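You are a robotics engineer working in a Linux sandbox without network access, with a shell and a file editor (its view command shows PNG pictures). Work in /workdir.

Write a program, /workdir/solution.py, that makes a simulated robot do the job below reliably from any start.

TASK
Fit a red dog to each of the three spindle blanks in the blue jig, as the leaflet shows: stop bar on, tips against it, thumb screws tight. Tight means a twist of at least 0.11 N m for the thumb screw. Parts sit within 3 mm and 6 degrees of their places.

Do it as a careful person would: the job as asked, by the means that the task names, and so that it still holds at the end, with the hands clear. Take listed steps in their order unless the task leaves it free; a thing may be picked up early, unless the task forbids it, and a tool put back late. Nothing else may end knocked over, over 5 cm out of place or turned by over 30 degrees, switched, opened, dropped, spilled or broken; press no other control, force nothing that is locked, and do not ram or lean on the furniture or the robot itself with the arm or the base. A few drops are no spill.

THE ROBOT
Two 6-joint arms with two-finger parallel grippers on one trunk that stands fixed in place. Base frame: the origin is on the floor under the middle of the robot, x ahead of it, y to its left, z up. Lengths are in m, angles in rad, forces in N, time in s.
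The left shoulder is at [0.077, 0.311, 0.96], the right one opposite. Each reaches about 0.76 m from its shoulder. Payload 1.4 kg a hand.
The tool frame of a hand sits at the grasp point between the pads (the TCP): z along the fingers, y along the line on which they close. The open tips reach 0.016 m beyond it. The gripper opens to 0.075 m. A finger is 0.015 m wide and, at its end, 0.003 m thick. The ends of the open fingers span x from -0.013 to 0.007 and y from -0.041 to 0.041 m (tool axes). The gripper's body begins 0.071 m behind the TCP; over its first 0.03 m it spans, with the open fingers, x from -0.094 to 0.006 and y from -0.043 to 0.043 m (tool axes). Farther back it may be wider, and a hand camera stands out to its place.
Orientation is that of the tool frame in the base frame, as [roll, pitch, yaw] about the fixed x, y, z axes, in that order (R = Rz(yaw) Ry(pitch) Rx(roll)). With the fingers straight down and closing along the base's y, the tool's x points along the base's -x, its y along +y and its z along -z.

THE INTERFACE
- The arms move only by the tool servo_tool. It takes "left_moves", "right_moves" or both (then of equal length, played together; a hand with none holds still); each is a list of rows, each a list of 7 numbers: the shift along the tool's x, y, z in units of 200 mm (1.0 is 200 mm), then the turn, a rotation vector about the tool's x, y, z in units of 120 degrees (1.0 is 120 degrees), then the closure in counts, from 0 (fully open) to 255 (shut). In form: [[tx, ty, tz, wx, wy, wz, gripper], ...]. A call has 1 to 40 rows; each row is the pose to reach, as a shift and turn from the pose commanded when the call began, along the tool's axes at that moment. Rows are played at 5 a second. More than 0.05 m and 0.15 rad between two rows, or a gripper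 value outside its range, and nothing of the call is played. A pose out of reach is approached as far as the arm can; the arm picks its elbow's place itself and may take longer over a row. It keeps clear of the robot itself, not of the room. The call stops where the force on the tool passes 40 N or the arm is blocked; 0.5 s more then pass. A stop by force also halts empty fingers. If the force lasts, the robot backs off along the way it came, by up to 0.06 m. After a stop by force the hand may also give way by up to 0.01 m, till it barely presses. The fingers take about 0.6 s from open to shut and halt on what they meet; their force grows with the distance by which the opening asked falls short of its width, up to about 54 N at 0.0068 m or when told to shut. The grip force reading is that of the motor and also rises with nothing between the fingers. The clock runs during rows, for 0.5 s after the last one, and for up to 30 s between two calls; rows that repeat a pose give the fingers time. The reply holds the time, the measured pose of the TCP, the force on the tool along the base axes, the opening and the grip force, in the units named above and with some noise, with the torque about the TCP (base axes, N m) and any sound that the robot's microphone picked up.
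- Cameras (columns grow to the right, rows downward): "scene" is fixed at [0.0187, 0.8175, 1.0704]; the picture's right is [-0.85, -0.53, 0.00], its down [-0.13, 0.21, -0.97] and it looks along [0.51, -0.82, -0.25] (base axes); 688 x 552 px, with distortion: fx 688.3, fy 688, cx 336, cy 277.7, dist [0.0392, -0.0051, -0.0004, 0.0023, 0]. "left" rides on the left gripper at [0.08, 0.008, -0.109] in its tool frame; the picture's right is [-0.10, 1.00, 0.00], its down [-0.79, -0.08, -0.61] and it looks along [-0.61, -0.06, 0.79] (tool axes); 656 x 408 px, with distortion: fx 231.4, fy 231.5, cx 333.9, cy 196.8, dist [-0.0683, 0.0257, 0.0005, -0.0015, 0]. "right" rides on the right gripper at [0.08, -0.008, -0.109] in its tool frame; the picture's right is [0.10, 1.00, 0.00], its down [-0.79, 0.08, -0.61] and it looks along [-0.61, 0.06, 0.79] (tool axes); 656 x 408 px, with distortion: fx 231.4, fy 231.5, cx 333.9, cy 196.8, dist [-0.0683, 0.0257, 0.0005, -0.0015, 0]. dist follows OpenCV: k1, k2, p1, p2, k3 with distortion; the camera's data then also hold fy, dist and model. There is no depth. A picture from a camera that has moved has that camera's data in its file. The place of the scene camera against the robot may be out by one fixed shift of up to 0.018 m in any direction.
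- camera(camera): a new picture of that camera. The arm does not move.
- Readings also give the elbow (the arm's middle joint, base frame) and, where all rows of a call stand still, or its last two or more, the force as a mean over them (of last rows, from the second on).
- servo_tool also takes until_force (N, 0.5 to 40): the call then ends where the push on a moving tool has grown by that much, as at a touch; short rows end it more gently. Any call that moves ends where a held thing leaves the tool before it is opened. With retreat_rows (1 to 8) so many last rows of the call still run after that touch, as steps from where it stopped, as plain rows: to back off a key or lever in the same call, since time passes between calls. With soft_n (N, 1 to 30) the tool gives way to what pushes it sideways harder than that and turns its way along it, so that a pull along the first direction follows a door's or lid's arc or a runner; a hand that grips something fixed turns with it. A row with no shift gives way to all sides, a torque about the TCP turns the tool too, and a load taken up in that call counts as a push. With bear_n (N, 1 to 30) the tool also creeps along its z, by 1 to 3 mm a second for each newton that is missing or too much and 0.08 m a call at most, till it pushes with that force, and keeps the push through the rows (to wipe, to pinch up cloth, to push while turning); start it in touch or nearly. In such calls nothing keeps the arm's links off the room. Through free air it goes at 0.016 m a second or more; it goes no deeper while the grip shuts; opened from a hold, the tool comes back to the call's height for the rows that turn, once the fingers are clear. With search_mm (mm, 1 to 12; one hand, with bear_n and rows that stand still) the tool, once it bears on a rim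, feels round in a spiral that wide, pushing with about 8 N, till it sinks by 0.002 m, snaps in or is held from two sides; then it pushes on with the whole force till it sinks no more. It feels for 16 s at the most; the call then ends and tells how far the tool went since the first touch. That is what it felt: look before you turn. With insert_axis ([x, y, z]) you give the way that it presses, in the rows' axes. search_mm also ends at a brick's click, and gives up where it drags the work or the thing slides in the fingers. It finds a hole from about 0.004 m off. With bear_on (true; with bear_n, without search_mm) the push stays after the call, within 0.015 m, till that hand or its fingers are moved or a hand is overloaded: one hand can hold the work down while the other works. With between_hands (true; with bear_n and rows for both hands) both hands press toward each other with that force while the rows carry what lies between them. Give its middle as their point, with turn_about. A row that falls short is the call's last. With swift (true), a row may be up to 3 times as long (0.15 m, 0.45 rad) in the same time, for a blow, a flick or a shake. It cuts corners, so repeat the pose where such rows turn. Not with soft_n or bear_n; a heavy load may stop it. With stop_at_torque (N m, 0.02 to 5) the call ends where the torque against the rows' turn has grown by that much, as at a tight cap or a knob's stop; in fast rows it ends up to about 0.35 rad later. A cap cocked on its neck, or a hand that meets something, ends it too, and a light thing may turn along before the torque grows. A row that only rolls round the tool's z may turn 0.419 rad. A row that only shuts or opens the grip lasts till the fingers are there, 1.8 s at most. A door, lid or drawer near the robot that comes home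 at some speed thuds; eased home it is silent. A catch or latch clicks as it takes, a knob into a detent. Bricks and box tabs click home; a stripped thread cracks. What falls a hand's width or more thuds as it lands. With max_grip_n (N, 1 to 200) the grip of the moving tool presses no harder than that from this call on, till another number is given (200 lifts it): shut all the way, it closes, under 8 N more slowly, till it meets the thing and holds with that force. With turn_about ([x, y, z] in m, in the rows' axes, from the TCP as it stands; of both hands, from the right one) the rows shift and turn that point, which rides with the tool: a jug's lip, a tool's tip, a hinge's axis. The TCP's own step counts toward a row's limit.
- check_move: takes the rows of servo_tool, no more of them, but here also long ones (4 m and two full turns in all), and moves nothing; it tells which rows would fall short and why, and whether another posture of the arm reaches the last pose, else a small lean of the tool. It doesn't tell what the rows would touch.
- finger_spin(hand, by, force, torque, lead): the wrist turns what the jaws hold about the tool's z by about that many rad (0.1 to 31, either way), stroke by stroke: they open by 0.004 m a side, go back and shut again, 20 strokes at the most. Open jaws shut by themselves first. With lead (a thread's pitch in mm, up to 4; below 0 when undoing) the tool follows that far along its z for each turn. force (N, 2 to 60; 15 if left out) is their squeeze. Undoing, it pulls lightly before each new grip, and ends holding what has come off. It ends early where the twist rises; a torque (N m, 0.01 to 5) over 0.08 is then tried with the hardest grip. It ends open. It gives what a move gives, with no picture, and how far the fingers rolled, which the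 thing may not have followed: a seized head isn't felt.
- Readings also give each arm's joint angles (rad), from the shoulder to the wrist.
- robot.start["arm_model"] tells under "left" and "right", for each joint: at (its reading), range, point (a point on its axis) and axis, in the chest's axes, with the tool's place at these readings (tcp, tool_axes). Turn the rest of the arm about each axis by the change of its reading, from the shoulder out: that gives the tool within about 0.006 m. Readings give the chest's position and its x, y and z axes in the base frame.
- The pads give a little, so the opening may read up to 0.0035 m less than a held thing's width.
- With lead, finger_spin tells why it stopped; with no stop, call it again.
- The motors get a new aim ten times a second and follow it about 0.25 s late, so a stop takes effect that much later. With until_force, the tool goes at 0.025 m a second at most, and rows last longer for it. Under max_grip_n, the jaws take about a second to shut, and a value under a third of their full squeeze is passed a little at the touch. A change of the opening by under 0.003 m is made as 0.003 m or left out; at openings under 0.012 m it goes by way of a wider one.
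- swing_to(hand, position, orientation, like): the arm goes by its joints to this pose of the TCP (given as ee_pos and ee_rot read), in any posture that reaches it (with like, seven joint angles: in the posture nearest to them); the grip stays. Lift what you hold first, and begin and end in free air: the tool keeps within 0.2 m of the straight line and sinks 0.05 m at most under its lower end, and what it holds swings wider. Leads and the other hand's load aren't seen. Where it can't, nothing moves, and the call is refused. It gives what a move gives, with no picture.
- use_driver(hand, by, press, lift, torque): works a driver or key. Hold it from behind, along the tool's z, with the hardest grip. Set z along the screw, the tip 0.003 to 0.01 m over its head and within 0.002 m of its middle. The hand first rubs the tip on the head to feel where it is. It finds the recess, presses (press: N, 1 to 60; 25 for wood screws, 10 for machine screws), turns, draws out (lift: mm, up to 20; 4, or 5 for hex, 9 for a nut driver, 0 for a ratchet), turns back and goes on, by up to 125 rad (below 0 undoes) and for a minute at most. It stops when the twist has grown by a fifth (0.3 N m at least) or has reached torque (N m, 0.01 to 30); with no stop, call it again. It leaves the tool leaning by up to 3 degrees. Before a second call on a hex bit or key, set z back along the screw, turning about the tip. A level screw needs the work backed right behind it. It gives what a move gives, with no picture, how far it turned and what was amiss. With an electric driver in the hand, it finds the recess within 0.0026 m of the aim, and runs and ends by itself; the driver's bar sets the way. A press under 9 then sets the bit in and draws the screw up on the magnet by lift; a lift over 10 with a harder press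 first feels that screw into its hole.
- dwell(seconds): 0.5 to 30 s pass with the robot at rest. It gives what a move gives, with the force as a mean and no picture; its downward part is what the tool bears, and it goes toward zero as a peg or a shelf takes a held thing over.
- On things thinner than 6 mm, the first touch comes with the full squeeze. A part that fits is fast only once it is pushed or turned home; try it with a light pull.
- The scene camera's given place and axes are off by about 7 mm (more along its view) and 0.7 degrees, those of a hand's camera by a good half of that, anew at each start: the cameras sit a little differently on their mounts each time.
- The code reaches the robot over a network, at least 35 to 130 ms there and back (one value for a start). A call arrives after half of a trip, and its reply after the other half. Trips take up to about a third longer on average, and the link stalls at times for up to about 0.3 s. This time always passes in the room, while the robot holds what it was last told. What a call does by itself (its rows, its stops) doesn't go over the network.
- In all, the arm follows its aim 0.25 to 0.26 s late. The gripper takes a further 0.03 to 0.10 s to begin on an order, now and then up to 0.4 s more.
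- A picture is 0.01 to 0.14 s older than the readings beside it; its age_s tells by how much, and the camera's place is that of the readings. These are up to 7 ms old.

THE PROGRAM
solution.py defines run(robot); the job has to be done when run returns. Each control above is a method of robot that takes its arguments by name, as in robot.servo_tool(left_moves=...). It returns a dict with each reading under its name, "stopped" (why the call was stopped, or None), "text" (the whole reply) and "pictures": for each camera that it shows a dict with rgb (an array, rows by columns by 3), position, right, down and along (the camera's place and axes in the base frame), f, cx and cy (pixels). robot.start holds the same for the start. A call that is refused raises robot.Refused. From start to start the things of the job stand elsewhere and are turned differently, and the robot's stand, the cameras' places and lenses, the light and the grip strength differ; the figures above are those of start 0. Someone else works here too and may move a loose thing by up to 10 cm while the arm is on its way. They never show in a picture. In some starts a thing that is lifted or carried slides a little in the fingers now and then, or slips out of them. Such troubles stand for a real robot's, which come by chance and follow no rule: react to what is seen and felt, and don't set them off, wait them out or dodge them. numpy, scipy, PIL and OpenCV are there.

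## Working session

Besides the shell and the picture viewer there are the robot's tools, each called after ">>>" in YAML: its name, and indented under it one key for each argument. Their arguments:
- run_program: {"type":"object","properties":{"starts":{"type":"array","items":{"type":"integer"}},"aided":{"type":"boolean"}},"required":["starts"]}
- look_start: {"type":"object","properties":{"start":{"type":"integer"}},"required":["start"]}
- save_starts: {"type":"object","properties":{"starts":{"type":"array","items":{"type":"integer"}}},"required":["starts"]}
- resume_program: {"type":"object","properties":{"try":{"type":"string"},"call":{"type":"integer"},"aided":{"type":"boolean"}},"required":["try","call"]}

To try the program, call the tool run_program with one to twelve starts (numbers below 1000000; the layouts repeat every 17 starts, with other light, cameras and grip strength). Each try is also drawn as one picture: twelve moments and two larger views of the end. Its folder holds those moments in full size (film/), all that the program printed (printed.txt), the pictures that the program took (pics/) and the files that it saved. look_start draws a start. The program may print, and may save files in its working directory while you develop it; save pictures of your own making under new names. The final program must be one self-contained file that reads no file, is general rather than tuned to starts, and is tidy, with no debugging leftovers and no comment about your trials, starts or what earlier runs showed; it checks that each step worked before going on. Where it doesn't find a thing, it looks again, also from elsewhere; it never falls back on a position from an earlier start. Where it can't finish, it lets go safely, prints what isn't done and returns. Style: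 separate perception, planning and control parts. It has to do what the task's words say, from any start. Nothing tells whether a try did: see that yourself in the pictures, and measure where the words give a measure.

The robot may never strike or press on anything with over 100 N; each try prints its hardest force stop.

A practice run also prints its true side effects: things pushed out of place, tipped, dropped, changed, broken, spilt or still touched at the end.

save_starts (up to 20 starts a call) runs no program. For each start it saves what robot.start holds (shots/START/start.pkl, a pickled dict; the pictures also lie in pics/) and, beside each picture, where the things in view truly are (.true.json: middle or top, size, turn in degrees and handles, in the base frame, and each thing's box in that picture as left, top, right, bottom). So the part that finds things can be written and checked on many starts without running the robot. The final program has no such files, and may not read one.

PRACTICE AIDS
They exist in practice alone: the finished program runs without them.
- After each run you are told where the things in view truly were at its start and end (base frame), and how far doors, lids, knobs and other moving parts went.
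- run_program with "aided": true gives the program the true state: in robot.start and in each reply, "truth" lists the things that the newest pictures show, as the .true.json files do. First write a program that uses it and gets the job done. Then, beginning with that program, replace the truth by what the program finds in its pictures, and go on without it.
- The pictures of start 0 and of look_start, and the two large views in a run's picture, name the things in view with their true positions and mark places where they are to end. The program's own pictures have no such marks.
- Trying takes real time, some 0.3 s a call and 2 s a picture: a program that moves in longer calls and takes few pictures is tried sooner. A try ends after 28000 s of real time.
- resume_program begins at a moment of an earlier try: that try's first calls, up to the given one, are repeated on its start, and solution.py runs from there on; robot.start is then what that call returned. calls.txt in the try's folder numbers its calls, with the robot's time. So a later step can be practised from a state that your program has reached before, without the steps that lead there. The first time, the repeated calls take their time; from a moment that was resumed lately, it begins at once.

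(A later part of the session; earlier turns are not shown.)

```bash
cd /workdir; cat src/40_scene.py
```

```text
# ======================================================================================
# Perception: the things on the table
# ======================================================================================

@dataclass(eq=False)
class Kind:
    """What to expect of a kind of thing: number, colour, the ways in which it usually lies,
    and the least area of its colour and quality of its fit."""
    count: int
    colour: str
    attitudes: tuple = (np.eye(4),)
    period: float = 360 * DEG
    area: float = 0.0
    least: float = 0.45


@dataclass
class Measure:
    """A part's pose by some pictures, the quality of that fit and the edge points behind it."""
    pose: np.ndarray
    quality: float
    support: float

    @property
    def merit(self):
        return self.quality * self.support / (self.support + 30)


FITTINGS = {'jig': Kind(1, 'blue', area=0.004), 'leaflet': Kind(1, 'white', area=0.01),
            'dog board': Kind(1, 'wood', area=0.006), 'blank board': Kind(1, 'wood', area=0.006)}
PARTS = {'bar': Kind(1, 'yellow', (np.eye(4), turn(Y, 90 * DEG)), 180 * DEG, 4e-4, 0.68),
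         'dog': Kind(3, 'red', (np.eye(4), turn(Y, 90 * DEG), turn(X, DOG_ON_EDGE)), 360 * DEG, 8e-5, 0.52),
         'screw': Kind(3, 'yellow', tuple(turn(Y, np.array([0, 45, 70, 93, 180]) * DEG)),
                       360 * DEG, 8e-5),
         'blank': Kind(3, 'steel', (turn(Y, 90 * DEG),), 360 * DEG, 3e-4, 0.58)}
BOARDS, LONG, ROUND = ('dog board', 'blank board'), ('bar', 'blank'), ('blank', 'screw')
CLEAR = 0.78
SETTLED = stiffness(np.array([0.02, 0.02, 0.3]) * DEG, np.array([1, 1, 0.02]) * MM)
STRAYING_CAMERA = stiffness(0.6 * DEG, 3 * MM)
ON_TABLE = stiffness(np.array([0.02, 0.02, 10]) * DEG, np.array([15, 15, 0.02]) * MM)


def on_level(shot, pixel, height):
    ray = shot.ray(pixel)
    return shot.eye + ray * (height - shot.eye[2]) / min(ray[2], -1e-3)


def in_work_area(point):
    return bool(np.all((point > WORKTOP.shape.low)[:2] & (point < WORKTOP.shape.high)[:2]))


def best_few(guesses, count, distance, angle):
    """The best rated of (rating, pose) pairs, leaving out those that are nearly alike."""
    kept = []
    for _, pose in sorted(guesses, key=lambda guess: -guess[0]):
        twists = [twist_between(pose, other) for other in kept]
        if all(norm(t[:3]) > angle or norm(t[3:]) > distance for t in twists):
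            kept.append(pose)
            if len(kept) == count:
                break
    return kept


def try_poses(shots, kind, poses, offsets, scenery, slack):
    """Rates each pose at the best of some offsets."""
    guesses = []
    for pose in poses:
        ratings = rate_guesses(shots, Thing(kind, pose), offsets, scenery, slack)
        guesses.append((ratings.max(), shift(offsets[ratings.argmax()]) @ pose))
    return guesses


def free_notches(things):
    """The poses of blanks in those notches of their board in which none is known to lie."""
    places = [board.pose @ shift(np.array([0, y, RACK_HEIGHT]) * MM) @ turn(Y, 90 * DEG)
              for board in things if board.kind == 'blank board' for y in RACK_Y]
    return [place for place in places
            if all(norm(thing.middle - place[:3, 3]) > 0.03 for thing in things if thing.kind == 'blank')]


class Scene:
    """All that is known to be on the table; a held part is not among it."""

    def __init__(self):
        self.things = []

    def all(self, *kinds):
        return [thing for thing in self.things if thing.kind in kinds]

    def one(self, kind):
        return next(iter(self.all(kind)), None)

    def loose(self, kind):
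        return [part for part in self.all(kind) if not part.seated]

    def others(self, *things):
        return [thing for thing in self.things if thing not in things]

    def blobs(self, shot, kind, height):
        """Area and middle pixel of the patches of a kind's colour that nothing known explains."""
        mask = (shot.traces(kind.colour, self.things) == 1).astype(np.uint8)
        mask = cv2.morphologyEx(mask, cv2.MORPH_CLOSE, np.ones((3, 3)))
        _, _, boxes, middles = cv2.connectedComponentsWithStats(mask)
        found = []
        for count, pixel in zip(boxes[1:, cv2.CC_STAT_AREA], middles[1:]):
            if count > 25:
                point = on_level(shot, pixel, height)
                depth = (point - shot.eye) @ shot.pose[:3, 2]
                near = kind in FITTINGS.values() or norm(point - shot.eye) < 0.48
                if near and in_work_area(point) and count * (depth / shot.lens[0, 0]) ** 2 > kind.area:
                    found.append((count, pixel))
        return found

    def close_in(self, shot, name, pose, scenery):
        """Fits the jig, a board or the leaflet to one picture, from within a centimetre."""
        near = np.arange(-12, 13, 2) * MM
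        _, pose = max(try_poses([shot], name, pose @ turn(Z, np.arange(-6, 7, 2) * DEG),
                                grid(near, near, [0]), scenery, 2), key=lambda guess: guess[0])
        fit = align([shot], [Thing(name, pose)], [ON_TABLE], scenery, (8, 6, 4, 3, 2, 2),
                    [10 * ROUGH_CAMERA])
        enough = fit.support[0] / (fit.support[0] + 0.05 * len(SHAPES[name].points))
        seen = inv(fit.poses[0]) @ fit.poses[1]
        colours = colour_match([shot], Thing(name, shot.pose @ seen), scenery)
        return fit.match[0] * enough * min(1.0, 0.5 + min(colours.values())), pose, seen

    def find_fittings(self, names, shot):
        """Looks for the jig, or for the boards, in each near patch of their colour."""
        height, wide = TABLE_TOP + 0.02, np.arange(-90, 91, 9) * MM
        for _, pixel in sorted(self.blobs(shot, FITTINGS[names[0]], height),
                               key=lambda blob: -blob[0])[:3]:
            anchor = np.r_[on_level(shot, pixel, height)[:2], TABLE_TOP]
            if all(self.one(name) for name in names) or norm(anchor - shot.eye) > 0.5:
                continue
            rated = []
            for name in names:
                looks = 'full ' + name if name in BOARDS else name
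                poses = (shift(anchor) @ turn(Z, np.arange(0, 360, 8) * DEG)
                         @ shift(-SHAPES[name].middle * [1, 1, 0]))
                coarse = try_poses([shot], looks, poses, grid(wide, wide, [0]), self.things, 5)
                poses = best_few(coarse, 5, 1.0, 20 * DEG)
                rated += [(*self.close_in(shot, looks, pose, self.things)[:2], name)
                          for pose in poses + [pose @ turn(Z, np.pi) for pose in poses[:2]]]
            rated.sort(key=lambda entry: -entry[0])
            quality, pose, name = rated[0]
            runner_up = max(rival for rival, other, kind in rated
                            if kind != name or other[:3, 0] @ pose[:3, 0] < 0.9)
            self.note('fitting', name, quality, [(round(runner_up,2),)])
            if quality > max(0.62, runner_up + 0.06) and not self.one(name):
                self.things.append(Thing(name, pose))

    def find_leaflet(self, shots):
        """Looks for the white sheet that stands behind the work."""
        behind = grid((0.75, 0.85), np.arange(-0.4, 0.41, 0.1), TABLE_TOP + np.array([0, 0.1, 0.2]))
        views = sorted(shots, key=lambda shot: -shot.cells(shot.pixels(behind))[2].sum())[:9]
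        poses = shift([0.75, 0, TABLE_TOP]) @ turn(Z, np.arange(-35, 36, 5) * DEG)
        offsets = grid(np.arange(-150, 151, 8), np.arange(-400, 401, 12), [0]) * MM
        guesses = try_poses(views, 'leaflet', poses, offsets, self.things, 5)
        fits = [align(views, [Thing('leaflet', pose)], [ON_TABLE], self.things, (12, 9, 7, 5, 4, 3))
                for pose in best_few(guesses, 4, 0.03, 2 * DEG)]
        fit = max(fits, key=lambda fit: fit.match[0])
        self.note('leaflet', fit.match, fit.support, len(views))
        if fit.match[0] > 0.55:
            self.things.append(Thing('leaflet', fit.poses[-1]))

    def note(self, *a):
        pass

    def sight(self, shot, fitting, spread):
        """A fitting's pose as one picture shows it, for the calibration; None if unclear."""
        scenery = self.others(fitting)
        wide = np.linspace(-spread, spread, 2 * round(spread / 0.006) + 1)
        guesses = try_poses([shot], fitting.kind, fitting.pose @ turn(Z, np.array([-5, 0, 5]) * DEG),
                            grid(wide, wide, [0]), scenery, 4)
        quality, _, seen = max((self.close_in(shot, fitting.kind, pose, scenery)
                                for pose in best_few(guesses, 2, 0.012, 1)), key=lambda e: e[0])
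        self.note('sight', shot.side, fitting.kind, round(quality, 2))
        if quality < 0.58:
            return None
        fit = align([shot], [fitting.at(shot.pose @ seen)], [FIXED], (), (3, 2), [ROUGH_CAMERA])
        return Sighting(shot.readings, fitting, inv(fit.poses[0]) @ shot.pose @ seen, fit.weights[0])

    def register(self, shots):
        """Corrects the camera poses by the jig and the boards, and forgets a board that has gone."""
        marks = self.all('jig', 'dog board', 'blank board')
        fit = align(shots, marks, [FIXED if m.kind == 'jig' else SETTLED for m in marks],
                    self.others(*marks))
        gone = [mark for mark, match, support in zip(marks, fit.match, fit.support)
                if mark.kind != 'jig' and match < 0.35 and support > 0.4 * len(mark.shape.points)]
        if gone:
            self.things = self.others(*gone)
            for shot in shots:
                self.find_fittings(BOARDS, shot)
            return
        for shot, pose, weight in zip(shots, fit.poses, fit.weights):
            shot.pose, shot.weight = pose, weight
        for mark, pose, match in zip(marks, fit.poses[len(shots):], fit.match):
            if mark.kind in BOARDS and match > 0.6:
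                mark.pose = pose

    def measure(self, shots, part, weight=FREE, reaches=(5, 3, 2, 2)):
        """Fits a part, and rates the fit by its edges, its colour and how the part would rest."""
        scenery, colour = self.others(part), PARTS[part.kind].colour
        fit = align(shots, [part], [weight], scenery, reaches)
        part = part.at(fit.poses[-1])
        traces = np.concatenate([shot.sample(cv2.dilate(shot.traces(colour, scenery), np.ones((3, 3))),
                                             painted_points(shot, part, scenery + shot.bystanders)[colour])
                                 for shot in shots] + [[UNTOLD] * 10])
        share = np.average(traces, weights=np.where(traces == UNTOLD, 0.25, 1))
        quality = fit.match[0] * min(1.0, share / 0.75)
        if part.kind == 'bar' or abs(part.pose[2, 2]) < 0.9:
            skin = skin_of([part])
            sunk = -distances(skin, self.all(*FITTINGS) + [FURNITURE], 0.0).min()
            afloat = distances(skin, scenery + [FURNITURE], 0.02).min()
            quality *= np.interp(max(sunk, afloat / 2) / MM, (2.5, 7), (1, 0.6))
        return Measure(part.pose, quality, fit.support[0])

    def shows(self, shot, part):
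        return len(outline(shot, shot.pose, part, self.others(part))[0]) > 50

    def locate(self, shot, scenery=()):
        """Corrects a camera's pose by the jig, what is seated on it and the boards."""
        marks = self.all('jig', *BOARDS) + [part for part in self.all('bar', 'dog', 'blank') if part.seated]
        scenery, start = self.others(*marks) + list(scenery), shot.pose
        weights = [SETTLED if mark.kind in BOARDS else FIXED for mark in marks]

        def fit_from(pose):
            shot.pose = pose
            fit = align([shot], marks, weights, scenery, (6, 4, 3, 2, 2), [STRAYING_CAMERA])
            return fit.match @ fit.support / (fit.support.sum() + 10), fit

        fits = [fit_from(start)]
        if fits[0][0] < 0.75:
            offsets = grid(*[np.arange(-14, 15, 2) * MM] * 3)
            ratings = sum(rate_guesses([shot], mark, offsets, self.others(mark), 2) for mark in marks[:3])
            fits += map(fit_from, best_few(zip(ratings, shift(-offsets) @ start), 3, 0.005, 1))
        match, fit = max(fits, key=lambda entry: entry[0])
        self.note('locate', shot.side, [m for m, _ in fits], fit.support, twist_between(start, fit.poses[0]))
        shot.pose, shot.weight = (fit.poses[0], fit.weights[0]) if match > 0.5 else (start, STRAYING_CAMERA)

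    def track(self, shots, part, weight, others=()):
        """Fits a part from where it is expected, else from the best of some other poses."""
        scenery = self.others(part)
        fits = [align(shots, [part], [weight], scenery, (3, 3, 2, 2))]
        if fits[0].match[0] < 0.85:
            near = np.arange(-6, 7, 1.5) * MM
            guesses = try_poses(shots, part.kind, [part.pose, *others], grid(near, near, near), scenery, 1)
            fits += [align(shots, [part.at(pose)], [weight], scenery, (3, 3, 2, 2))
                     for pose in best_few(guesses, 4, 0.002, 3 * DEG)]
        fit = max(fits, key=lambda fit: fit.match[0] * fit.support[0] / (fit.support[0] + 10)
                  - 10 * norm((fit.poses[-1] - part.pose)[:3, 3]))
        self.note('track', part.kind, [(f.match[0].round(2), f.support[0]) for f in fits], twist_between(part.pose, fit.poses[-1]))
        if fit.match[0] < 0.5 or fit.support[0] < 20:
            return False
        part.pose = fit.poses[-1]
        for shot, pose in zip(shots, fit.poses):
            shot.pose = pose
        return True

    def gauge_along(self, shots, part, pose, distances):
        """Moves a part to the likeliest of some distances along a pose's z, and gives that."""
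        for shot in shots:
            self.locate(shot)
        ratings = rate_guesses(shots, part.at(pose), np.outer(distances, pose[:3, 2]), self.others(part), 1)
        part.pose = pose @ shift(distances[ratings.argmax()] * Z)
        return distances[ratings.argmax()]

    def spot(self, shot, pixel, shots, colour):
        """The point on a pixel's ray that has a colour in all pictures that show it."""
        points = np.array([on_level(shot, pixel, TABLE_TOP + h) for h in np.arange(4, 110, 2) * MM])
        free = np.min([t.shape.distances(carry(inv(t.pose), points), 0.05)
                       for t in self.all(*FITTINGS) + [FURNITURE]], axis=0)
        votes = np.where(unhidden(shot.eye, points, self.all(*FITTINGS)) & (free > 2 * MM), 0, -9.0)
        votes -= np.abs(free - 11 * MM) / 0.05
        for other in shots:
            row, column, inside = other.cells(other.pixels(points))
            density = other.cached(colour, lambda: cv2.GaussianBlur(
                other.colour(colour).astype(np.float32), (0, 0), 4))
            seen = inside & unhidden(other.eye, points, self.all(*FITTINGS))
            votes += np.where(seen, density[row, column], 0.3)
        return points[votes.argmax()]

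    def resting_guesses(self, name, anchor, shots):
        """Poses near a point in the attitudes in which a kind of part usually lies."""
        kind, guesses = PARTS[name], []
        near, wide = np.arange(-4, 5, 2) * MM, np.arange(-8, 9, 2) * MM
        for attitude in kind.attitudes:
            upright_screw = name == 'screw' and abs(attitude[2, 2]) > 0.99
            yaws = np.arange(0, 1e-3 if upright_screw else kind.period, (6 if name in LONG else 15) * DEG)
            for pose in shift(anchor) @ turn(Z, yaws) @ attitude:
                slides = np.arange(-48, 49, 4) * MM if name in LONG else np.arange(-12, 13, 4) * MM
                offsets = slides[:, None, None] * Thing(name, pose).lengthwise + grid(near, near, near[::2])
                offsets = grid(wide, wide, wide[1:-1]) if name == 'screw' else offsets.reshape(-1, 3)
                guesses += try_poses(shots, name, [pose], offsets, self.things, 3 if name in LONG else 1)
        return best_few(guesses, 5, 0.01, 25 * DEG)

    def tumbled_guesses(self, name, anchor, shots):
        """Poses of any attitude near a point, bred to cover the traces of a part in all pictures."""
        random, shape, colour = np.random.default_rng(0), SHAPES[name], PARTS[name].colour
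        points, owners = SKINS[name]
        points = random.choice(points[np.array(shape.colours)[owners] == colour], 32)
        maps = [cv2.GaussianBlur(shot.traces(colour, self.things), (0, 0), 1) for shot in shots]

        def cover(spots):
            above = spots[..., 2] > TABLE_TOP - 3 * MM
            return above * sum(shot.sample(traces, spots) for shot, traces in zip(shots, maps))

        def fittest(broods, count):
            ratings = np.array([cover(carry_all(brood, points)).mean(1) for brood in broods])
            best = np.arange(len(broods))[:, None], np.argsort(-ratings)[:, :count]
            return ratings[best].ravel(), broods[best].reshape(-1, 4, 4)

        seeds = anchor + random.uniform(-1, 1, (100000, 3)) * np.minimum(shape.size + 0.01, (1, 1, 0.05))
        seeds = seeds[np.argsort(-cover(seeds))[:3000]]
        seeds = seeds[np.argsort(distances(seeds, self.things, 0.0) < -MM, kind='stable')[:400]]
        spins = Rotation.from_quat(random.normal(size=(40000, 4))).as_rotvec().reshape(10, 4000, 3)
        ratings, poses = fittest(shift(random.choice(seeds, (10, 4000))) @ turn(spins)
                                 @ shift(-random.choice(points, (10, 4000))), 12)
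        strides = np.clip((shape.high - shape.low) / 0.03, 1, 3)
        for spread in np.array([6, 5, 4, 3, 2, 1.5, 1]) * MM:
            steps, spins = random.normal(size=(2, len(poses), 50, 3)) * np.linspace(0, spread, 50)[:, None]
            ratings, poses = fittest(poses[:, None] @ shift(steps * strides) @ turn(spins / shape.size), 1)
        if name in ROUND:
            axes = poses[:, :3, 2]
            poses = shift(poses[:, :3, 3]) @ turn(Z, heading(axes)) @ turn(Y, angle_between(axes, Z))
        return best_few(zip(ratings, poses), 12, 0.008, 20 * DEG)

    def varied_guesses(self, name, pose, shots):
        """The likeliest poses among some that are a little turned from a pose, or end for end."""
        near = np.array([-2, 0, 2]) * MM
        steps = np.array([-1, 0, 1]) * min(0.005 / SHAPES[name].size, 14 * DEG)
        turns = turn(grid(steps, steps, [0] if name in ROUND else steps * 2))
        if name == 'blank':
            turns = np.r_[turns, turn(X, [np.pi])]
        slides = np.arange(-12, 13, 3 if name in LONG else 24) * MM * (name in LONG)
        offsets = slides[:, None, None] * Thing(name, pose).lengthwise + grid(near, near, near)
        return best_few(try_poses(shots, name, pose @ turns, offsets.reshape(-1, 3), self.things, 1),
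                        4, 0.002, 2 * DEG)

    def best_fit(self, name, poses, shots, rivals=()):
        fits = [self.measure(shots, Thing(name, pose), reaches=(7, 5, 3, 2, 2)) for pose in poses]
        return max([*rivals, *fits], key=lambda fit: fit.merit)

    def recognise(self, name, anchor, shots, expected=()):
        """The best fit of a part near a point; ever wider guesses are tried while it is unclear."""
        fit = self.best_fit(name, [*expected, *self.resting_guesses(name, anchor, shots)], shots)
        if fit.quality < CLEAR and name != 'screw':
            fit = self.best_fit(name, self.tumbled_guesses(name, anchor, shots), shots, [fit])
        for _ in range(3):
            if 0.3 < fit.quality < CLEAR:
                last, fit = fit, self.best_fit(name, self.varied_guesses(name, fit.pose, shots), shots, [fit])
                if fit.merit < last.merit + 0.01:
                    break
        return fit

    def adopt(self, name, fit):
        """Takes a part in if its fit is good enough, and gives it."""
        self.note('adopt', name, fit.quality, fit.support, pstr(fit.pose))
        if fit.quality < PARTS[name].least or fit.support < 50 or not in_work_area(fit.pose[:3, 3]):
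            return None
        self.things.append(Thing(name, fit.pose))
        return self.things[-1]

    def find_parts(self, name, shots, wanted):
        """Looks for parts of a kind until the scene has the wanted number."""
        kind, tried = PARTS[name], []
        for _ in range(6):
            if len(self.all(name)) >= wanted:
                return
            blobs = sorted(((count, shot, pixel) for shot in shots
                            for count, pixel in self.blobs(shot, kind, TABLE_TOP + 0.02)),
                           key=lambda blob: -blob[0])
            anchors = (self.spot(shot, pixel, shots, kind.colour) for _, shot, pixel in blobs)
            anchor = next((a for a in anchors if all(norm(a - b) > 0.012 for b in tried)), None)
            if anchor is None:
                return
            tried.append(anchor)
            self.adopt(name, self.recognise(name, anchor, self.best_views(anchor, shots)))

    def best_views(self, point, shots, count=3):
        """The nearest shots that show a point."""
        showing = [shot for shot in shots if shot.cells(shot.pixels(point))[2]
                   and unhidden(shot.eye, point[None] + 5 * MM * Z, self.all(*FITTINGS))[0]]
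        return sorted(showing or shots, key=lambda shot: norm(shot.eye - point))[:count]

    def find_racked_blanks(self, shots, wanted):
        for place in free_notches(self.things):
            if len(self.all('blank')) < wanted:
                views = self.best_views(place[:3, 3], shots)
                slides = np.arange(-30, 31, 2)[:, None] * MM * place[:3, 2]
                guesses = try_poses(views, 'blank', [place, place @ turn(X, np.pi)], slides,
                                    self.things, 1)
                self.adopt('blank', self.best_fit('blank', [pose for _, pose in guesses], views))

    def update(self, shots, wanted):
        """Brings the scene up to date with new pictures; wanted tells the parts not in a hand."""
        self.register(shots)
        for part in self.all(*PARTS):
            views = [shot for shot in shots if norm(shot.eye - part.middle) < 0.32]
            if views and not part.seated:
                fit = self.measure(views, part)
                if fit.support > 80 and fit.quality < 0.35:
                    self.things.remove(part)
                elif fit.support > 80 and fit.quality > 0.5 and len(views) > 1:
                    part.pose = fit.pose
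        self.find_racked_blanks(shots, wanted['blank'])
        for name in PARTS:
            self.find_parts(name, shots, wanted[name])
```

```bash
cd /workdir; cat src/50_paths.py src/55_grips.py
```

```text
# ======================================================================================
# Planning: clearance, routes and viewpoints
# ======================================================================================

WIDE_OPEN = 0.075
JOINT_MARGIN = 0.1
ARMS_APART = 0.07


def resample(chain, waypoints, stride, swing):
    """Joint angles along waypoints, in even steps of at most a stride and a swing of the tool."""
    waypoints = np.array(waypoints)
    fine = np.concatenate([np.linspace(a, b, int(np.abs(b - a).max() / 0.1) + 1, endpoint=False)
                           for a, b in zip(waypoints, waypoints[1:])] + [waypoints[-1:]])
    poses = chain.tool(fine)
    twists = twist_between(poses[:-1], poses[1:])
    effort = np.r_[0, np.cumsum(np.maximum(norm(twists[:, 3:], axis=1) / stride,
                                           norm(twists[:, :3], axis=1) / swing) + 1e-9)]
    marks = np.linspace(0, effort[-1], int(np.ceil(effort[-1])) + 1)
    return np.array([np.interp(marks, effort, column) for column in fine.T]).T


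def straight(start, end):
    """Poses along a straight line from one pose to another."""
    twist = twist_between(start, end)
    count = int(max(norm(twist[3:]) / 0.004, norm(twist[:3]) / 0.04)) + 2
    return np.array([nudge(start, twist * share) for share in np.linspace(0, 1, count)])


def rest_joints(chain):
    return chain.joints(shift([0.26, 0.44 * chain.sign, 1.0]) @ FINGERS_DOWN)


class Mover:
    """An arm as the planner sees it: with its opening and its load, among obstacles."""

    def __init__(self, chain, gap, obstacles, other_arm, load=None):
        self.chain, self.obstacles, self.other_arm = chain, obstacles, other_arm
        self.things = hand_things(np.eye(4), gap) + ([load] if load else [])
        self.points = skin_of(self.things)

    def room(self, joints, limit):
        _, elbow, wrist, _, tool = self.chain.links(joints)
        links = skin_of([Thing('forearm', elbow), Thing('wrist', wrist)])
        points = np.r_[carry(tool, self.points), links]
        return min(distances(points, self.obstacles, limit).min(),
                   distances(points, self.other_arm, limit + ARMS_APART).min() - ARMS_APART)

    def rough_rooms(self, tools, limit):
        """An upper bound of the room at many tool poses, by a few points of the hand."""
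        few = self.points[ConvexHull(self.points).vertices[::4]]
        points = carry_all(tools, few).reshape(-1, 3)
        rooms = np.minimum(distances(points, self.obstacles, limit),
                           distances(points, self.other_arm, limit + ARMS_APART) - ARMS_APART)
        return rooms.reshape(len(tools), -1).min(1)

    def is_clear(self, waypoints, margin):
        """Whether a path keeps a margin, or else the room that its nearer end has."""
        path = resample(self.chain, waypoints, 0.012, 0.08)
        places = self.chain.tool(path)[:, :3, 3]
        ends = [(places[k], self.room(path[k], margin)) for k in (0, -1)]
        for joints, place in zip(path[1:-1], places[1:-1]):
            needed = min(room - MM + 0.3 * norm(place - end) for end, room in ends)
            if self.room(joints, margin) < min(needed, margin - MM):
                return False
        return True

    def exits(self, joints):
        """Postures by which to leave a posture or come to it: ever higher ones, then roomy ones."""
        lifts = np.clip(joints + np.outer((0, 0.06, 0.12, 0.2, 0.3, 0.45), (0, -1, 0, 1, 0, 0)),
                        JOINT_LOW + JOINT_MARGIN, JOINT_HIGH - JOINT_MARGIN)
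        steps = self.chain.joints(shift(0.05 * grid((-1, 0, 1), (-1, 0, 1), [1])) @ self.chain.tool(joints))
        steps = sorted(steps[self.chain.room(steps) > 0], key=lambda step: -self.room(step, 0.06))
        return [*lifts, *steps[:2]]

    def route(self, start, end):
        """Joint waypoints of a clear path, raised or drawn in as far as it takes."""
        pairs = sorted(itertools.product(enumerate(self.exits(start)), enumerate(self.exits(end))),
                       key=lambda pair: pair[0][0] + pair[1][0])
        first, last = (np.r_[joints[0], rest_joints(self.chain)[1:]] for joints in (start, end))
        options = [[start, out, back, end] for (_, out), (_, back) in pairs]
        options += [[start, out, *middle, back, end] for (j, out), (k, back) in pairs if j == k
                    for middle in ([first], [last], [first, last])]
        for margin in (0.022, 0.012):
            for waypoints in options:
                if self.is_clear(waypoints, margin):
                    return waypoints
        raise Setback('no clear path')


def viewpoints(mover, mount, here, probes, reach, eyes=(), margin=0.03):
    """Joint angles, best first, from which a hand camera sees some points well.

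    reach is the range of distances. The view is to differ from those of some other eyes;
    for a long thing, only the angle around it counts.
    """
    random, count = np.random.default_rng(len(eyes)), 40000
    target = probes.mean(0)
    tilt, bearing = random.uniform(0, 65 * DEG, count), random.uniform(-np.pi, np.pi, count)
    tools = (turn(Z, bearing) @ turn(Y, tilt) @ turn(Z, random.uniform(-np.pi, np.pi, count))
             @ FINGERS_DOWN)
    aside, above = random.uniform(-0.7, 0.7, count), random.uniform(0.05, 0.6, count)
    sight = np.einsum('nij,nj->ni', (tools @ mount)[:, :3, :3],
                      unit(np.c_[aside, -above, np.ones(count)]))
    distance = random.uniform(*reach, count)
    tools[:, :3, 3] = target - sight * distance[:, None] - (tools @ mount)[:, :3, 3]
    cameras, joints = tools @ mount, mover.chain.joints(tools)
    cost = 12 * distance + 0.3 * np.abs(joints - here).max(1) + 0.3 * tilt
    cost += np.abs(aside) * 0.7 + np.abs(above - 0.4) + 0.7 * sight[:, 2]
    _, extents, axes = np.linalg.svd(probes - target)
    telling = axes[1:] if extents[0] > 3 * extents[1] else axes
    for eye in eyes:
        cost += 3 * np.exp(-(angle_between(-sight @ telling.T, telling @ (eye - target)) / (45 * DEG)) ** 2)
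    usable = np.nonzero((mover.chain.room(joints) > JOINT_MARGIN) & (sight[:, 2] < -0.35)
                        & (tools[:, 2, 3] > TABLE_TOP + margin + 0.02))[0]
    usable, rated = usable[mover.rough_rooms(tools[usable], margin) >= margin], []
    for k in usable[np.argsort(cost[usable])][:1000]:
        tool, eye = tools[k], cameras[k, :3, 3]
        if mover.room(joints[k], margin) >= margin:
            own = [thing.at(tool @ thing.pose) for thing in mover.things if thing.kind != 'camera']
            local = carry(inv(cameras[k]), probes)
            seen = (np.abs(local[:, :2]) < local[:, 2:] * [1.25, 0.78]).all(1)
            seen &= unhidden(eye, probes, own + mover.obstacles + mover.other_arm)
            rated.append((cost[k] + 5 * (1 - seen.mean()), k))
            if len(rated) == 200 or (len(rated) > 5 and min(rated)[0] < cost[k]):
                break
    return [joints[k] for _, k in sorted(rated)[:6]]
# ======================================================================================
# Planning: grips and places
# ======================================================================================

@dataclass
class Grips:
    """Ways to hold a part: tool poses in the part's frame, widths, costs and the points held."""
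    poses: np.ndarray
    widths: np.ndarray
    costs: np.ndarray
    points: np.ndarray = None


def grips_around(*spots, is_round=False):
    """Grips from all sides at (point, closing axis, width, depths, cost) spots, given in mm.

    A depth tells how far beyond the TCP the point lies; the deeper in the jaws, the better.
    On a round part, grips that differ only by a roll about its z are left out.
    """
    rows = []
    for point, axis, width, depths, cost in spots:
        point = np.array(point) * MM
        frame = shift(point) @ turn(np.cross(Y, axis), 90 * DEG)
        flips = [0] if is_round and not axis[2] else [0, np.pi]
        angles = [0] if is_round and axis[2] else np.arange(0, 360, 6) * DEG
        for depth, flip, angle in itertools.product(depths, flips, angles):
            pad = np.array([min(0.35 * depth - 2, 2), 0, depth]) * MM
            rows.append((frame @ turn(Y, angle) @ turn(Z, flip) @ shift(-pad), width * MM,
                         cost + 0.008 * (depth ** 2 - min(depths) ** 2), point))
    return Grips(*map(np.array, zip(*rows)))


SCREW_TIP = HEAD_HEIGHT / 2 - SCREW_LENGTH
GRIPS = {
    'bar': grips_around(*[((0, y, 0), axis, width, (6, 10, 15), abs(y) / 30)
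                          for y in (0, 15, -15, 35, -35) for axis, width in ((X, 16), (Z, 22))]),
    'dog': grips_around(((0, 0, 2), X, 11.8, (3, 5, 7, 10, 13), 0),
                        ((0, 0, 0), Y, 24.2, (6, 9, 12), 2), ((0, 0, 13), Y, 14.1, (9, 12), 1.5)),
    'blank': grips_around(*[((0, 0, z), Y, 8, (5, 8, 11, 13), abs(z) / 50)
                            for z in (-40, -25, -13, -10, -7, -4, -1, 15, 32)],
                          ((0, 0, 59), Y, 11.6, (7, 11), 1.5), is_round=True),
    'screw': grips_around(((0, 0, 0), Y, 21.8, (5, 7, 9, 11, 13), 0),
                          *[((0, 0, z), Y, 5, (10, 13), 2) for z in (-17, -23)],
                          ((0, 0, -12), Y, 10.4, (8, 11, 13), 2),
                          ((0, 0, -11.8), Z, SCREW_LENGTH, (9, 12), 3),
                          ((0, 0, -2.2), Z, COLLAR_END, [20.5], 4), is_round=True)}
ROLLS = turn(Z, np.arange(0, 360, 6) * DEG)
SYMMETRIES = {'bar': turn(np.array([0 * X, X, Y, Z]), np.pi), 'dog': ROLLS[::30],
              'blank': ROLLS, 'screw': ROLLS}

# A part that the jaws meet askew comes square with them as they shut: turns that it may take.
SKEWS = {'bar': grid([0], (-25, -17, -9, 0, 9, 17, 25), (-48, -36, -24, -12, 0, 12, 24, 36, 48)) * DEG,
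         'dog': grid([0], [-12, 0, 12], [-20, -10, 0, 10, 20]) * DEG,
         'blank': np.zeros((1, 3)), 'screw': np.zeros((1, 3))}


def hand_samples():
    """Points on the shut hand, sparser away from the tips, and their travel per metre of opening."""
    points = skin_of(hand_things(np.eye(4), 0))
    spread = skin_of(hand_things(np.eye(4), 1)) - points
    spacing = np.select([points[:, 2] > -0.012, points[:, 2] > -0.04], [0.003, 0.007], 0.014)
    cells = np.c_[(points / spacing[:, None]).round(), spread[:, 1], spacing]
    corners = ConvexHull(points + 0.02 * spread).vertices
    kept = np.union1d(np.unique(cells, axis=0, return_index=True)[1], corners)
    return points[kept], spread[kept]


HAND_POINTS, HAND_SPREAD = hand_samples()
HAND_ALLOWANCE = 0.04 * np.maximum(norm(HAND_POINTS, axis=1) - 0.02, 0)
HAND_CORNERS = ConvexHull(HAND_POINTS + 0.02 * HAND_SPREAD).vertices
GRAZING, LEAST_ROOM, AMPLE_ROOM = -1.5 * MM, 1.0 * MM, 4 * MM
SIDE_ROOM = 4.5 * MM
TOUCH = 0.6 * MM
HOVER = 0.03


def hand_rooms(tools, gaps, obstacles):
    """The clearance of a hand at each of some tool poses, with an opening for each."""
    local = HAND_POINTS + gaps[:, None, None] * HAND_SPREAD
    points = carry_all(tools, local) + TOUCH * Z
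    rooms = distances(points.reshape(-1, 3), obstacles, 0.015).reshape(len(tools), -1)
    return (rooms - HAND_ALLOWANCE).min(1)


def way_out(tools):
    """The direction nearest to straight up in which open jaws can leave a part."""
    closing = tools[..., :3, 1]
    return unit(Z - closing * closing[..., 2:])


def posture_costs(chain, tools):
    """What speaks against tool poses: infinite where the arm cannot take them over the table."""
    lowest = (tools[..., 2, :3] @ (HAND_POINTS + 0.02 * HAND_SPREAD)[HAND_CORNERS].T).min(-1)
    usable = (tools[..., 2, 2] < -0.35) & (lowest + tools[..., 2, 3] > TABLE_TOP)
    room = np.full(usable.shape, -1.0)
    room[usable] = chain.room(chain.joints(tools[usable]))
    costs = 4 * np.maximum(0.35 - room, 0) + 0.6 * (1 + tools[..., 2, 2])
    return np.where(room > JOINT_MARGIN / 2, costs, np.inf)


def roomiest(paths, gaps, costs, obstacles, needed=LEAST_ROOM):
    """Of some paths of an open hand, with their costs, the best one and its cost with clearance."""
    best, least = None, np.inf
    order = np.argsort(costs)[:min(np.isfinite(costs).sum(), 24)]
    for batch in np.array_split(order, [2, 8]):
        batch = batch[costs[batch] < least]
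        rooms = np.full(len(batch), AMPLE_ROOM)
        for stage in range(paths.shape[1]):
            fit = rooms > needed
            if fit.any():
                rooms[fit] = np.minimum(rooms[fit], hand_rooms(
                    paths[batch[fit], stage], gaps[batch[fit]], obstacles))
        for k, room in zip(batch, rooms):
            total = costs[k] + 2 * ((AMPLE_ROOM - room) / (3 * MM)) ** 2 + 6 * (room < LEAST_ROOM)
            if room > needed and total < least:
                best, least = k, total
    return best, least


def with_ways_out(tools):
    """Each tool pose, and poses on the way out from it."""
    steps = np.array([0, 0.3, 0.6, 1])[:, None] * HOVER * way_out(tools)[:, None]
    return shift(steps) @ tools[:, None]


class Options:
    """For each grip a lower bound of its cost, which becomes exact when its best way is sought."""

    def __init__(self, costs):
        self.costs, self.bounds, self.ways = costs, costs.min(1), {}

    def best(self, number):
        if number not in self.ways:
            self.ways[number], self.bounds[number] = self.find_best(number)
        return self.ways[number]


class Pickups(Options):
    """The ways in which an arm can take up a part, unlike some that were tried in vain."""

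    def __init__(self, chain, part, obstacles, tried=()):
        self.chain, self.part, self.obstacles = chain, part, obstacles
        self.grips, skews = GRIPS[part.kind], SKEWS[part.kind]
        pivots = shift(self.grips.points)[:, None]
        turns = ROLLS if part.kind in ROUND else turn(skews)
        self.tools = part.pose @ pivots @ turns @ (inv(pivots) @ self.grips.poses[:, None])
        slope = np.abs(self.tools[..., 2, 1])
        self.askew = (np.where(slope < 0.72, 1.5 * slope ** 2, np.inf)
                      + 6 * np.sum(skews ** 2, axis=1) + 2 * norm(skews, axis=1))
        for tool in tried:
            unlike = norm((self.tools - tool)[..., :3, :] * [1, 1, 1, 30], axis=(-2, -1))
            self.askew += 1.5 * np.exp(-(unlike / 0.7) ** 2)
        super().__init__(posture_costs(chain, self.tools) + self.askew)

    def find_best(self, number):
        """Tool pose and opening of the best way to take a grip, and the cost."""
        usable = np.isfinite(self.costs[number])
        tools = self.tools[number, usable]
        local = carry(self.part.pose, SKINS[self.part.kind][0]) - tools[:, None, :3, 3]
        x, y, z = np.moveaxis(local @ tools[:, :3, :3], -1, 0)
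        between = (z < 0.017) & (x < 0.008) & (x > 0.9 * z - 0.021)
        low, high = np.where(between, y, 1).min(1), np.where(between, y, -1).max(1)
        tools, widths = tools @ shift((low + high)[:, None] / 2 * Y), high - low
        fouled = np.any((z < -0.055) & (x < 0.015), axis=1) | (widths < 0)
        if len(SKEWS[self.part.kind]) == 1:
            fouled |= np.abs(widths - self.grips.widths[number]) > MM
        costs = posture_costs(self.chain, np.array([tools, shift(0.05 * Z) @ tools])).max(0)
        costs = np.where(fouled, np.inf, costs + self.askew[number, usable])
        tools, gaps = np.r_[tools, tools], np.r_[widths + 2 * SIDE_ROOM, widths + SIDE_ROOM]
        costs = np.where(gaps < WIDE_OPEN, np.r_[costs, costs + 1], np.inf)
        k, cost = roomiest(with_ways_out(tools), gaps, costs, self.obstacles, GRAZING)
        return None if k is None else (tools[k], gaps[k]), cost


@dataclass
class Place:
    """Where a part is to go: its poses on the way in, from hovering to home.

    The part may be let go as much as drop above its home. It counts as being there within
    the leeway: an angle, a distance across its own z and one along it.
    """
    kind: str
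    way: np.ndarray
    grip_costs: object = None
    drop: float = 0.0
    leeway: tuple = (4 * DEG, 1.8 * MM, 1.8 * MM)

    @property
    def pose(self):
        return self.way[-1]

    def home(self, pose):
        """Of the home poses that the part's symmetry makes alike, the one nearest to a pose."""
        if self.kind in ROUND:
            local = inv(self.pose) @ pose
            return self.pose @ turn(Z, np.arctan2(local[1, 0] - local[0, 1], local[0, 0] + local[1, 1]))
        homes = self.pose @ SYMMETRIES[self.kind]
        return homes[np.argmin(norm(twist_between(homes, pose)[:, :3], axis=1))]

    def holds(self, part):
        error = twist_between(np.eye(4), inv(self.home(part.pose)) @ part.pose)
        return all(norm(piece) < most for piece, most in zip(np.split(error, [3, 5]), self.leeway))


class Deliveries(Options):
    """The ways in which an arm can bring a part to a place, for each of some grips."""

    def __init__(self, chain, place, grips, obstacles, may_drop=False):
        self.place, self.grips, self.obstacles = place, grips, obstacles
        self.drop = place.drop if may_drop else 0.0
        self.alike = place.way @ SYMMETRIES[place.kind][:, None]
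        tools = shift([0 * Z, self.drop * Z]) @ self.alike[:, [0, -1]] @ grips.poses[:, None, None]
        holding = place.grip_costs(grips.poses[:, :3, 3]) if place.grip_costs else 0
        super().__init__(posture_costs(chain, tools).max(-1) + np.reshape(holding, (-1, 1)))

    def find_best(self, number):
        """The part's poses on the best way in with a grip, and the cost."""
        tools = self.alike @ self.grips.poses[number]
        paths = np.concatenate([with_ways_out(shift(self.drop * Z) @ tools[:, -1]), tools[:, :-1]], 1)
        gaps = np.full(len(tools), self.grips.widths[number] + SIDE_ROOM)
        k, cost = roomiest(paths, gaps, self.costs[number], self.obstacles)
        return None if k is None else self.alike[k], cost


@dataclass
class Transfer:
    """How to take a part: tool pose, opening, the expected hold, and where it is to go."""
    tool: np.ndarray
    opening: float
    grip: np.ndarray
    width: float
    place: Place
    cost: float


def best_transfer(pickups, deliveries, limit=np.inf):
    """The best grip that both takes a part up and brings it to a place, if there is one."""
    grips, best = pickups.grips, None

    def cost(number=slice(None)):
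        return grips.costs[number] + pickups.bounds[number] + deliveries.bounds[number]

    for number in np.argsort(cost())[:300]:
        if cost(number) >= limit:
            break
        deliveries.best(number)
        if cost(number) < limit and pickups.best(number) and cost(number) < limit:
            best = Transfer(*pickups.best(number), grips.poses[number], grips.widths[number],
                            deliveries.place, cost(number))
            limit = best.cost - 0.1
    return best


# How a part may be set down to be taken anew: as it is let go, as it comes to rest, and the cost.
RESTS = {'bar': [(0 * X, 0 * X, 0), (90 * DEG * X, 90 * DEG * X, 4)],
         'dog': [(90 * DEG * Y, 90 * DEG * Y, 0), (DOG_ON_EDGE * X, DOG_ON_EDGE * X, 0.5)],
         'blank': [(89 * DEG * Y, 89 * DEG * Y, 0)],
         'screw': [(70 * DEG * Y, 70 * DEG * Y, 0), (90 * DEG * Y, 90 * DEG * Y, 1),
                   (112 * DEG * Y, 90 * DEG * Y, 3)]}
REGRIP_COST = 3.0


def free_spots(chain, part, obstacles):
    """Two spots on the table, within easy reach, with room for a part and a hand."""
    spots = grid(np.arange(0.34, 0.6, 0.02), np.arange(-0.54, 0.55, 0.02), [TABLE_TOP + 0.008])
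    room = distances(spots, [thing for thing in obstacles if thing is not FURNITURE], 0.15)
    costs = (20 * np.abs(norm((spots - chain.base[:3, 3])[:, :2], axis=1) - 0.36)
             + 40 * np.maximum(part.shape.size + 0.06 - room, 0) + 2 * norm(spots - part.middle, axis=1))
    costs[room < part.shape.size + 0.015] = np.inf
    first = spots[costs.argmin()]
    costs[norm(spots - first, axis=1) < 0.1] = np.inf
    return first, spots[costs.argmin()]


def on_table(kind, spot, attitude):
    lowest = carry(attitude, SKINS[kind][0])[:, 2].min()
    return shift([*spot[:2], TABLE_TOP - lowest]) @ attitude


def rests(chain, part, obstacles):
    """Poses in which a part may be let go, the poses in which it then lies, and the costs."""
    for notch in free_notches(obstacles) if part.kind == 'blank' else ():
        yield notch, notch, -1
    for spot, yaw, (*attitudes, cost) in itertools.product(
            free_spots(chain, part, obstacles), np.arange(0, 360, 45) * DEG, RESTS[part.kind]):
        yield *(on_table(part.kind, spot, turn(Z, yaw) @ turn(spin)) for spin in attitudes), cost


def staging_places(chains, part, deliveries, obstacles, limit=np.inf):
    """Places from which a part can be taken anew, with their costs, the best first."""
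    places = []
    for chain, onward in zip(chains, deliveries):
        if np.isfinite(onward.bounds.min()):
            for let_go, at_rest, cost in rests(chain, part, obstacles):
                second = best_transfer(Pickups(chain, part.at(at_rest), obstacles), onward, limit - cost)
                places.append((cost + REGRIP_COST + (second.cost if second else 3 * REGRIP_COST),
                               Place(part.kind, lowering(let_go, 30), drop=6 * MM)))
    return sorted(places, key=lambda entry: entry[0])


def upright_releases(chain, load, obstacles):
    """Places at which an upright hand can let its load go just above the table, however it lies."""
    reach = skin_of([load] + hand_things(np.eye(4), 0))[:, 2].max() + 3 * MM
    for spot, yaw in itertools.product(free_spots(chain, load, obstacles), np.arange(0, 360, 60) * DEG):
        tool = shift([*spot[:2], TABLE_TOP + reach]) @ turn(Z, yaw) @ FINGERS_DOWN
        yield Place(load.kind, lowering(tool @ load.pose, 30))


def plan_transfer(chains, part, place, obstacles, tried):
    """The arm and the transfer that bring a part to a place, or to a spot where it can be taken anew."""
    grips, best, limit = GRIPS[part.kind], None, np.inf
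    pickups = [Pickups(chain, part, obstacles, tried) for chain in chains]
    deliveries = [Deliveries(chain, place, grips, obstacles) for chain in chains]
    for k in range(len(chains)):
        transfer = best_transfer(pickups[k], deliveries[k], limit)
        if transfer:
            best, limit = (k, transfer), transfer.cost
    if limit < REGRIP_COST + 3:
        return best
    for cost, aside in staging_places(chains, part, deliveries, obstacles, limit):
        for k, chain in enumerate(chains):
            if cost + 1 < limit and np.isfinite(pickups[k].bounds.min()):
                first = best_transfer(pickups[k], Deliveries(chain, aside, grips, obstacles), limit - cost)
                if first:
                    best, limit = (k, first), first.cost + cost - 0.3
    if best is None:
        raise Setback('there is no way to grip the %s' % part.kind)
    return best


def lowering(pose, *heights):
    return shift(np.array(heights + (0,))[:, None] * MM * Z) @ pose


def bar_place(jig):
    home = jig.pose @ shift(np.array([0, PIN_Y, PIN_BLOCK_TOP + 11]) * MM) @ turn(Z, 90 * DEG)
    return Place('bar', lowering(home, 48, 35), drop=8 * MM)


def dog_place(jig, slot):
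    home = jig.pose @ shift(np.array([slot, 0, BORE_HEIGHT]) * MM) @ turn(Z, 90 * DEG)
    return Place('dog', lowering(home, 54, 41), drop=12 * MM)


def blank_pose(jig, slot, short):
    """The pose of a blank whose tip is some mm short of the bar."""
    middle = np.array([slot, PIN_Y - 8 - BLANK_LENGTH / 2 - short, BLANK_HEIGHT]) * MM
    return jig.pose @ shift(middle) @ turn(X, 90 * DEG)


def blank_place(jig, slot):
    """In the notches and through the dog; the last of the way is left to a push."""

    def between_plates(points):
        return np.where((points[:, 2] > -0.02) & (points[:, 2] < 0.04), 0, 2)

    way = np.r_[lowering(blank_pose(jig, slot, 31), 25), [blank_pose(jig, slot, 7)]]
    return Place('blank', way, between_plates, leeway=(3 * DEG, 2.5 * MM, 11 * MM))


def plan_push(chain, home, obstacles):
    """Tool poses that bring shut fingertips from behind to the collar of a blank, and the cost."""
    ahead = -home[:3, 2]
    sideways, forward, face, twist = grid(np.arange(-45, 46, 15), (-12, 0, 12), (-90, 0, 90), (-15, 0, 15)).T
    upright = turn(Z, heading(ahead)) @ turn(X, sideways * DEG) @ turn(Y, forward * DEG) @ turn(X, np.pi)
    contact = np.where(face[:, None] == 0, (7, 0, 7), np.outer(-face / 90, 5 * Y) + (-2, 0, 7)) * MM
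    tools = (shift(carry(home, BLANK_LENGTH / 2 * MM * Z)) @ upright @ turn(Z, (face + twist) * DEG)
             @ shift(-contact))
    paths = shift([HOVER * Z - 0.026 * ahead, -0.026 * ahead, -0.006 * ahead]) @ tools[:, None]
    costs = posture_costs(chain, paths).max(1) + (np.abs(forward) + np.abs(twist)) / 50
    k, cost = roomiest(paths, np.zeros(len(paths)), costs, obstacles + [Thing('blank', home)])
    return None if k is None else [*paths[k, :2], tools[k]], cost


SCREW_START, SCREW_END = 7.0, 13.1


def screw_pose(dog, depth):
    """The pose of a screw whose tip is some mm below the top of a dog."""
    return dog.pose @ shift((DOG_TOP - SCREW_TIP - depth) * MM * Z)


def screw_depth(dog, pose):
    return DOG_TOP - carry(inv(dog.pose) @ pose, SCREW_TIP * MM * Z)[2] / MM


def screw_place(dog):
    def on_head(points):
        return np.where(norm(points, axis=1) < 0.0115, 0, np.inf)

    return Place('screw', lowering(screw_pose(dog, SCREW_START), 28, 8), on_head,
                 leeway=(9 * DEG, 3.5 * MM, 8 * MM))


TURNING_GAP = 2 * (HEAD_RADIUS * MM + SIDE_ROOM)
LONGEST_STROKE = 24


def plan_strokes(chain, dog, obstacles):
    """Tool poses, in the screw's frame, of the best clockwise stroke on its head, and their merit."""
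    best, most = None, 0.0
    ends = np.array([screw_pose(dog, depth) for depth in (SCREW_START - 15, SCREW_END + 2)])
    for tilt in np.arange(-48, 49, 8) * DEG:
        grips = ROLLS[::-1] @ turn(Y, np.pi + tilt) @ shift(np.array([0, 0, -8]) * MM)
        tools = ends[:, None] @ grips
        costs = posture_costs(chain, tools).max(0)
        free = costs < 1.0
        if free.any():
            free[free] = hand_rooms(tools[1, free], np.full(free.sum(), TURNING_GAP), obstacles) > AMPLE_ROOM
        for first in np.nonzero(free)[0]:
            run = (first + np.arange(LONGEST_STROKE + 1)) % len(grips)
            run = run[np.cumprod(free[run]) > 0]
            merit = (len(run) - 1) * (1 - 0.5 * costs[run].mean()) * (1 - 0.3 * abs(tilt))
            if merit > most:
                best, most = grips[run], merit
    return best, most
```

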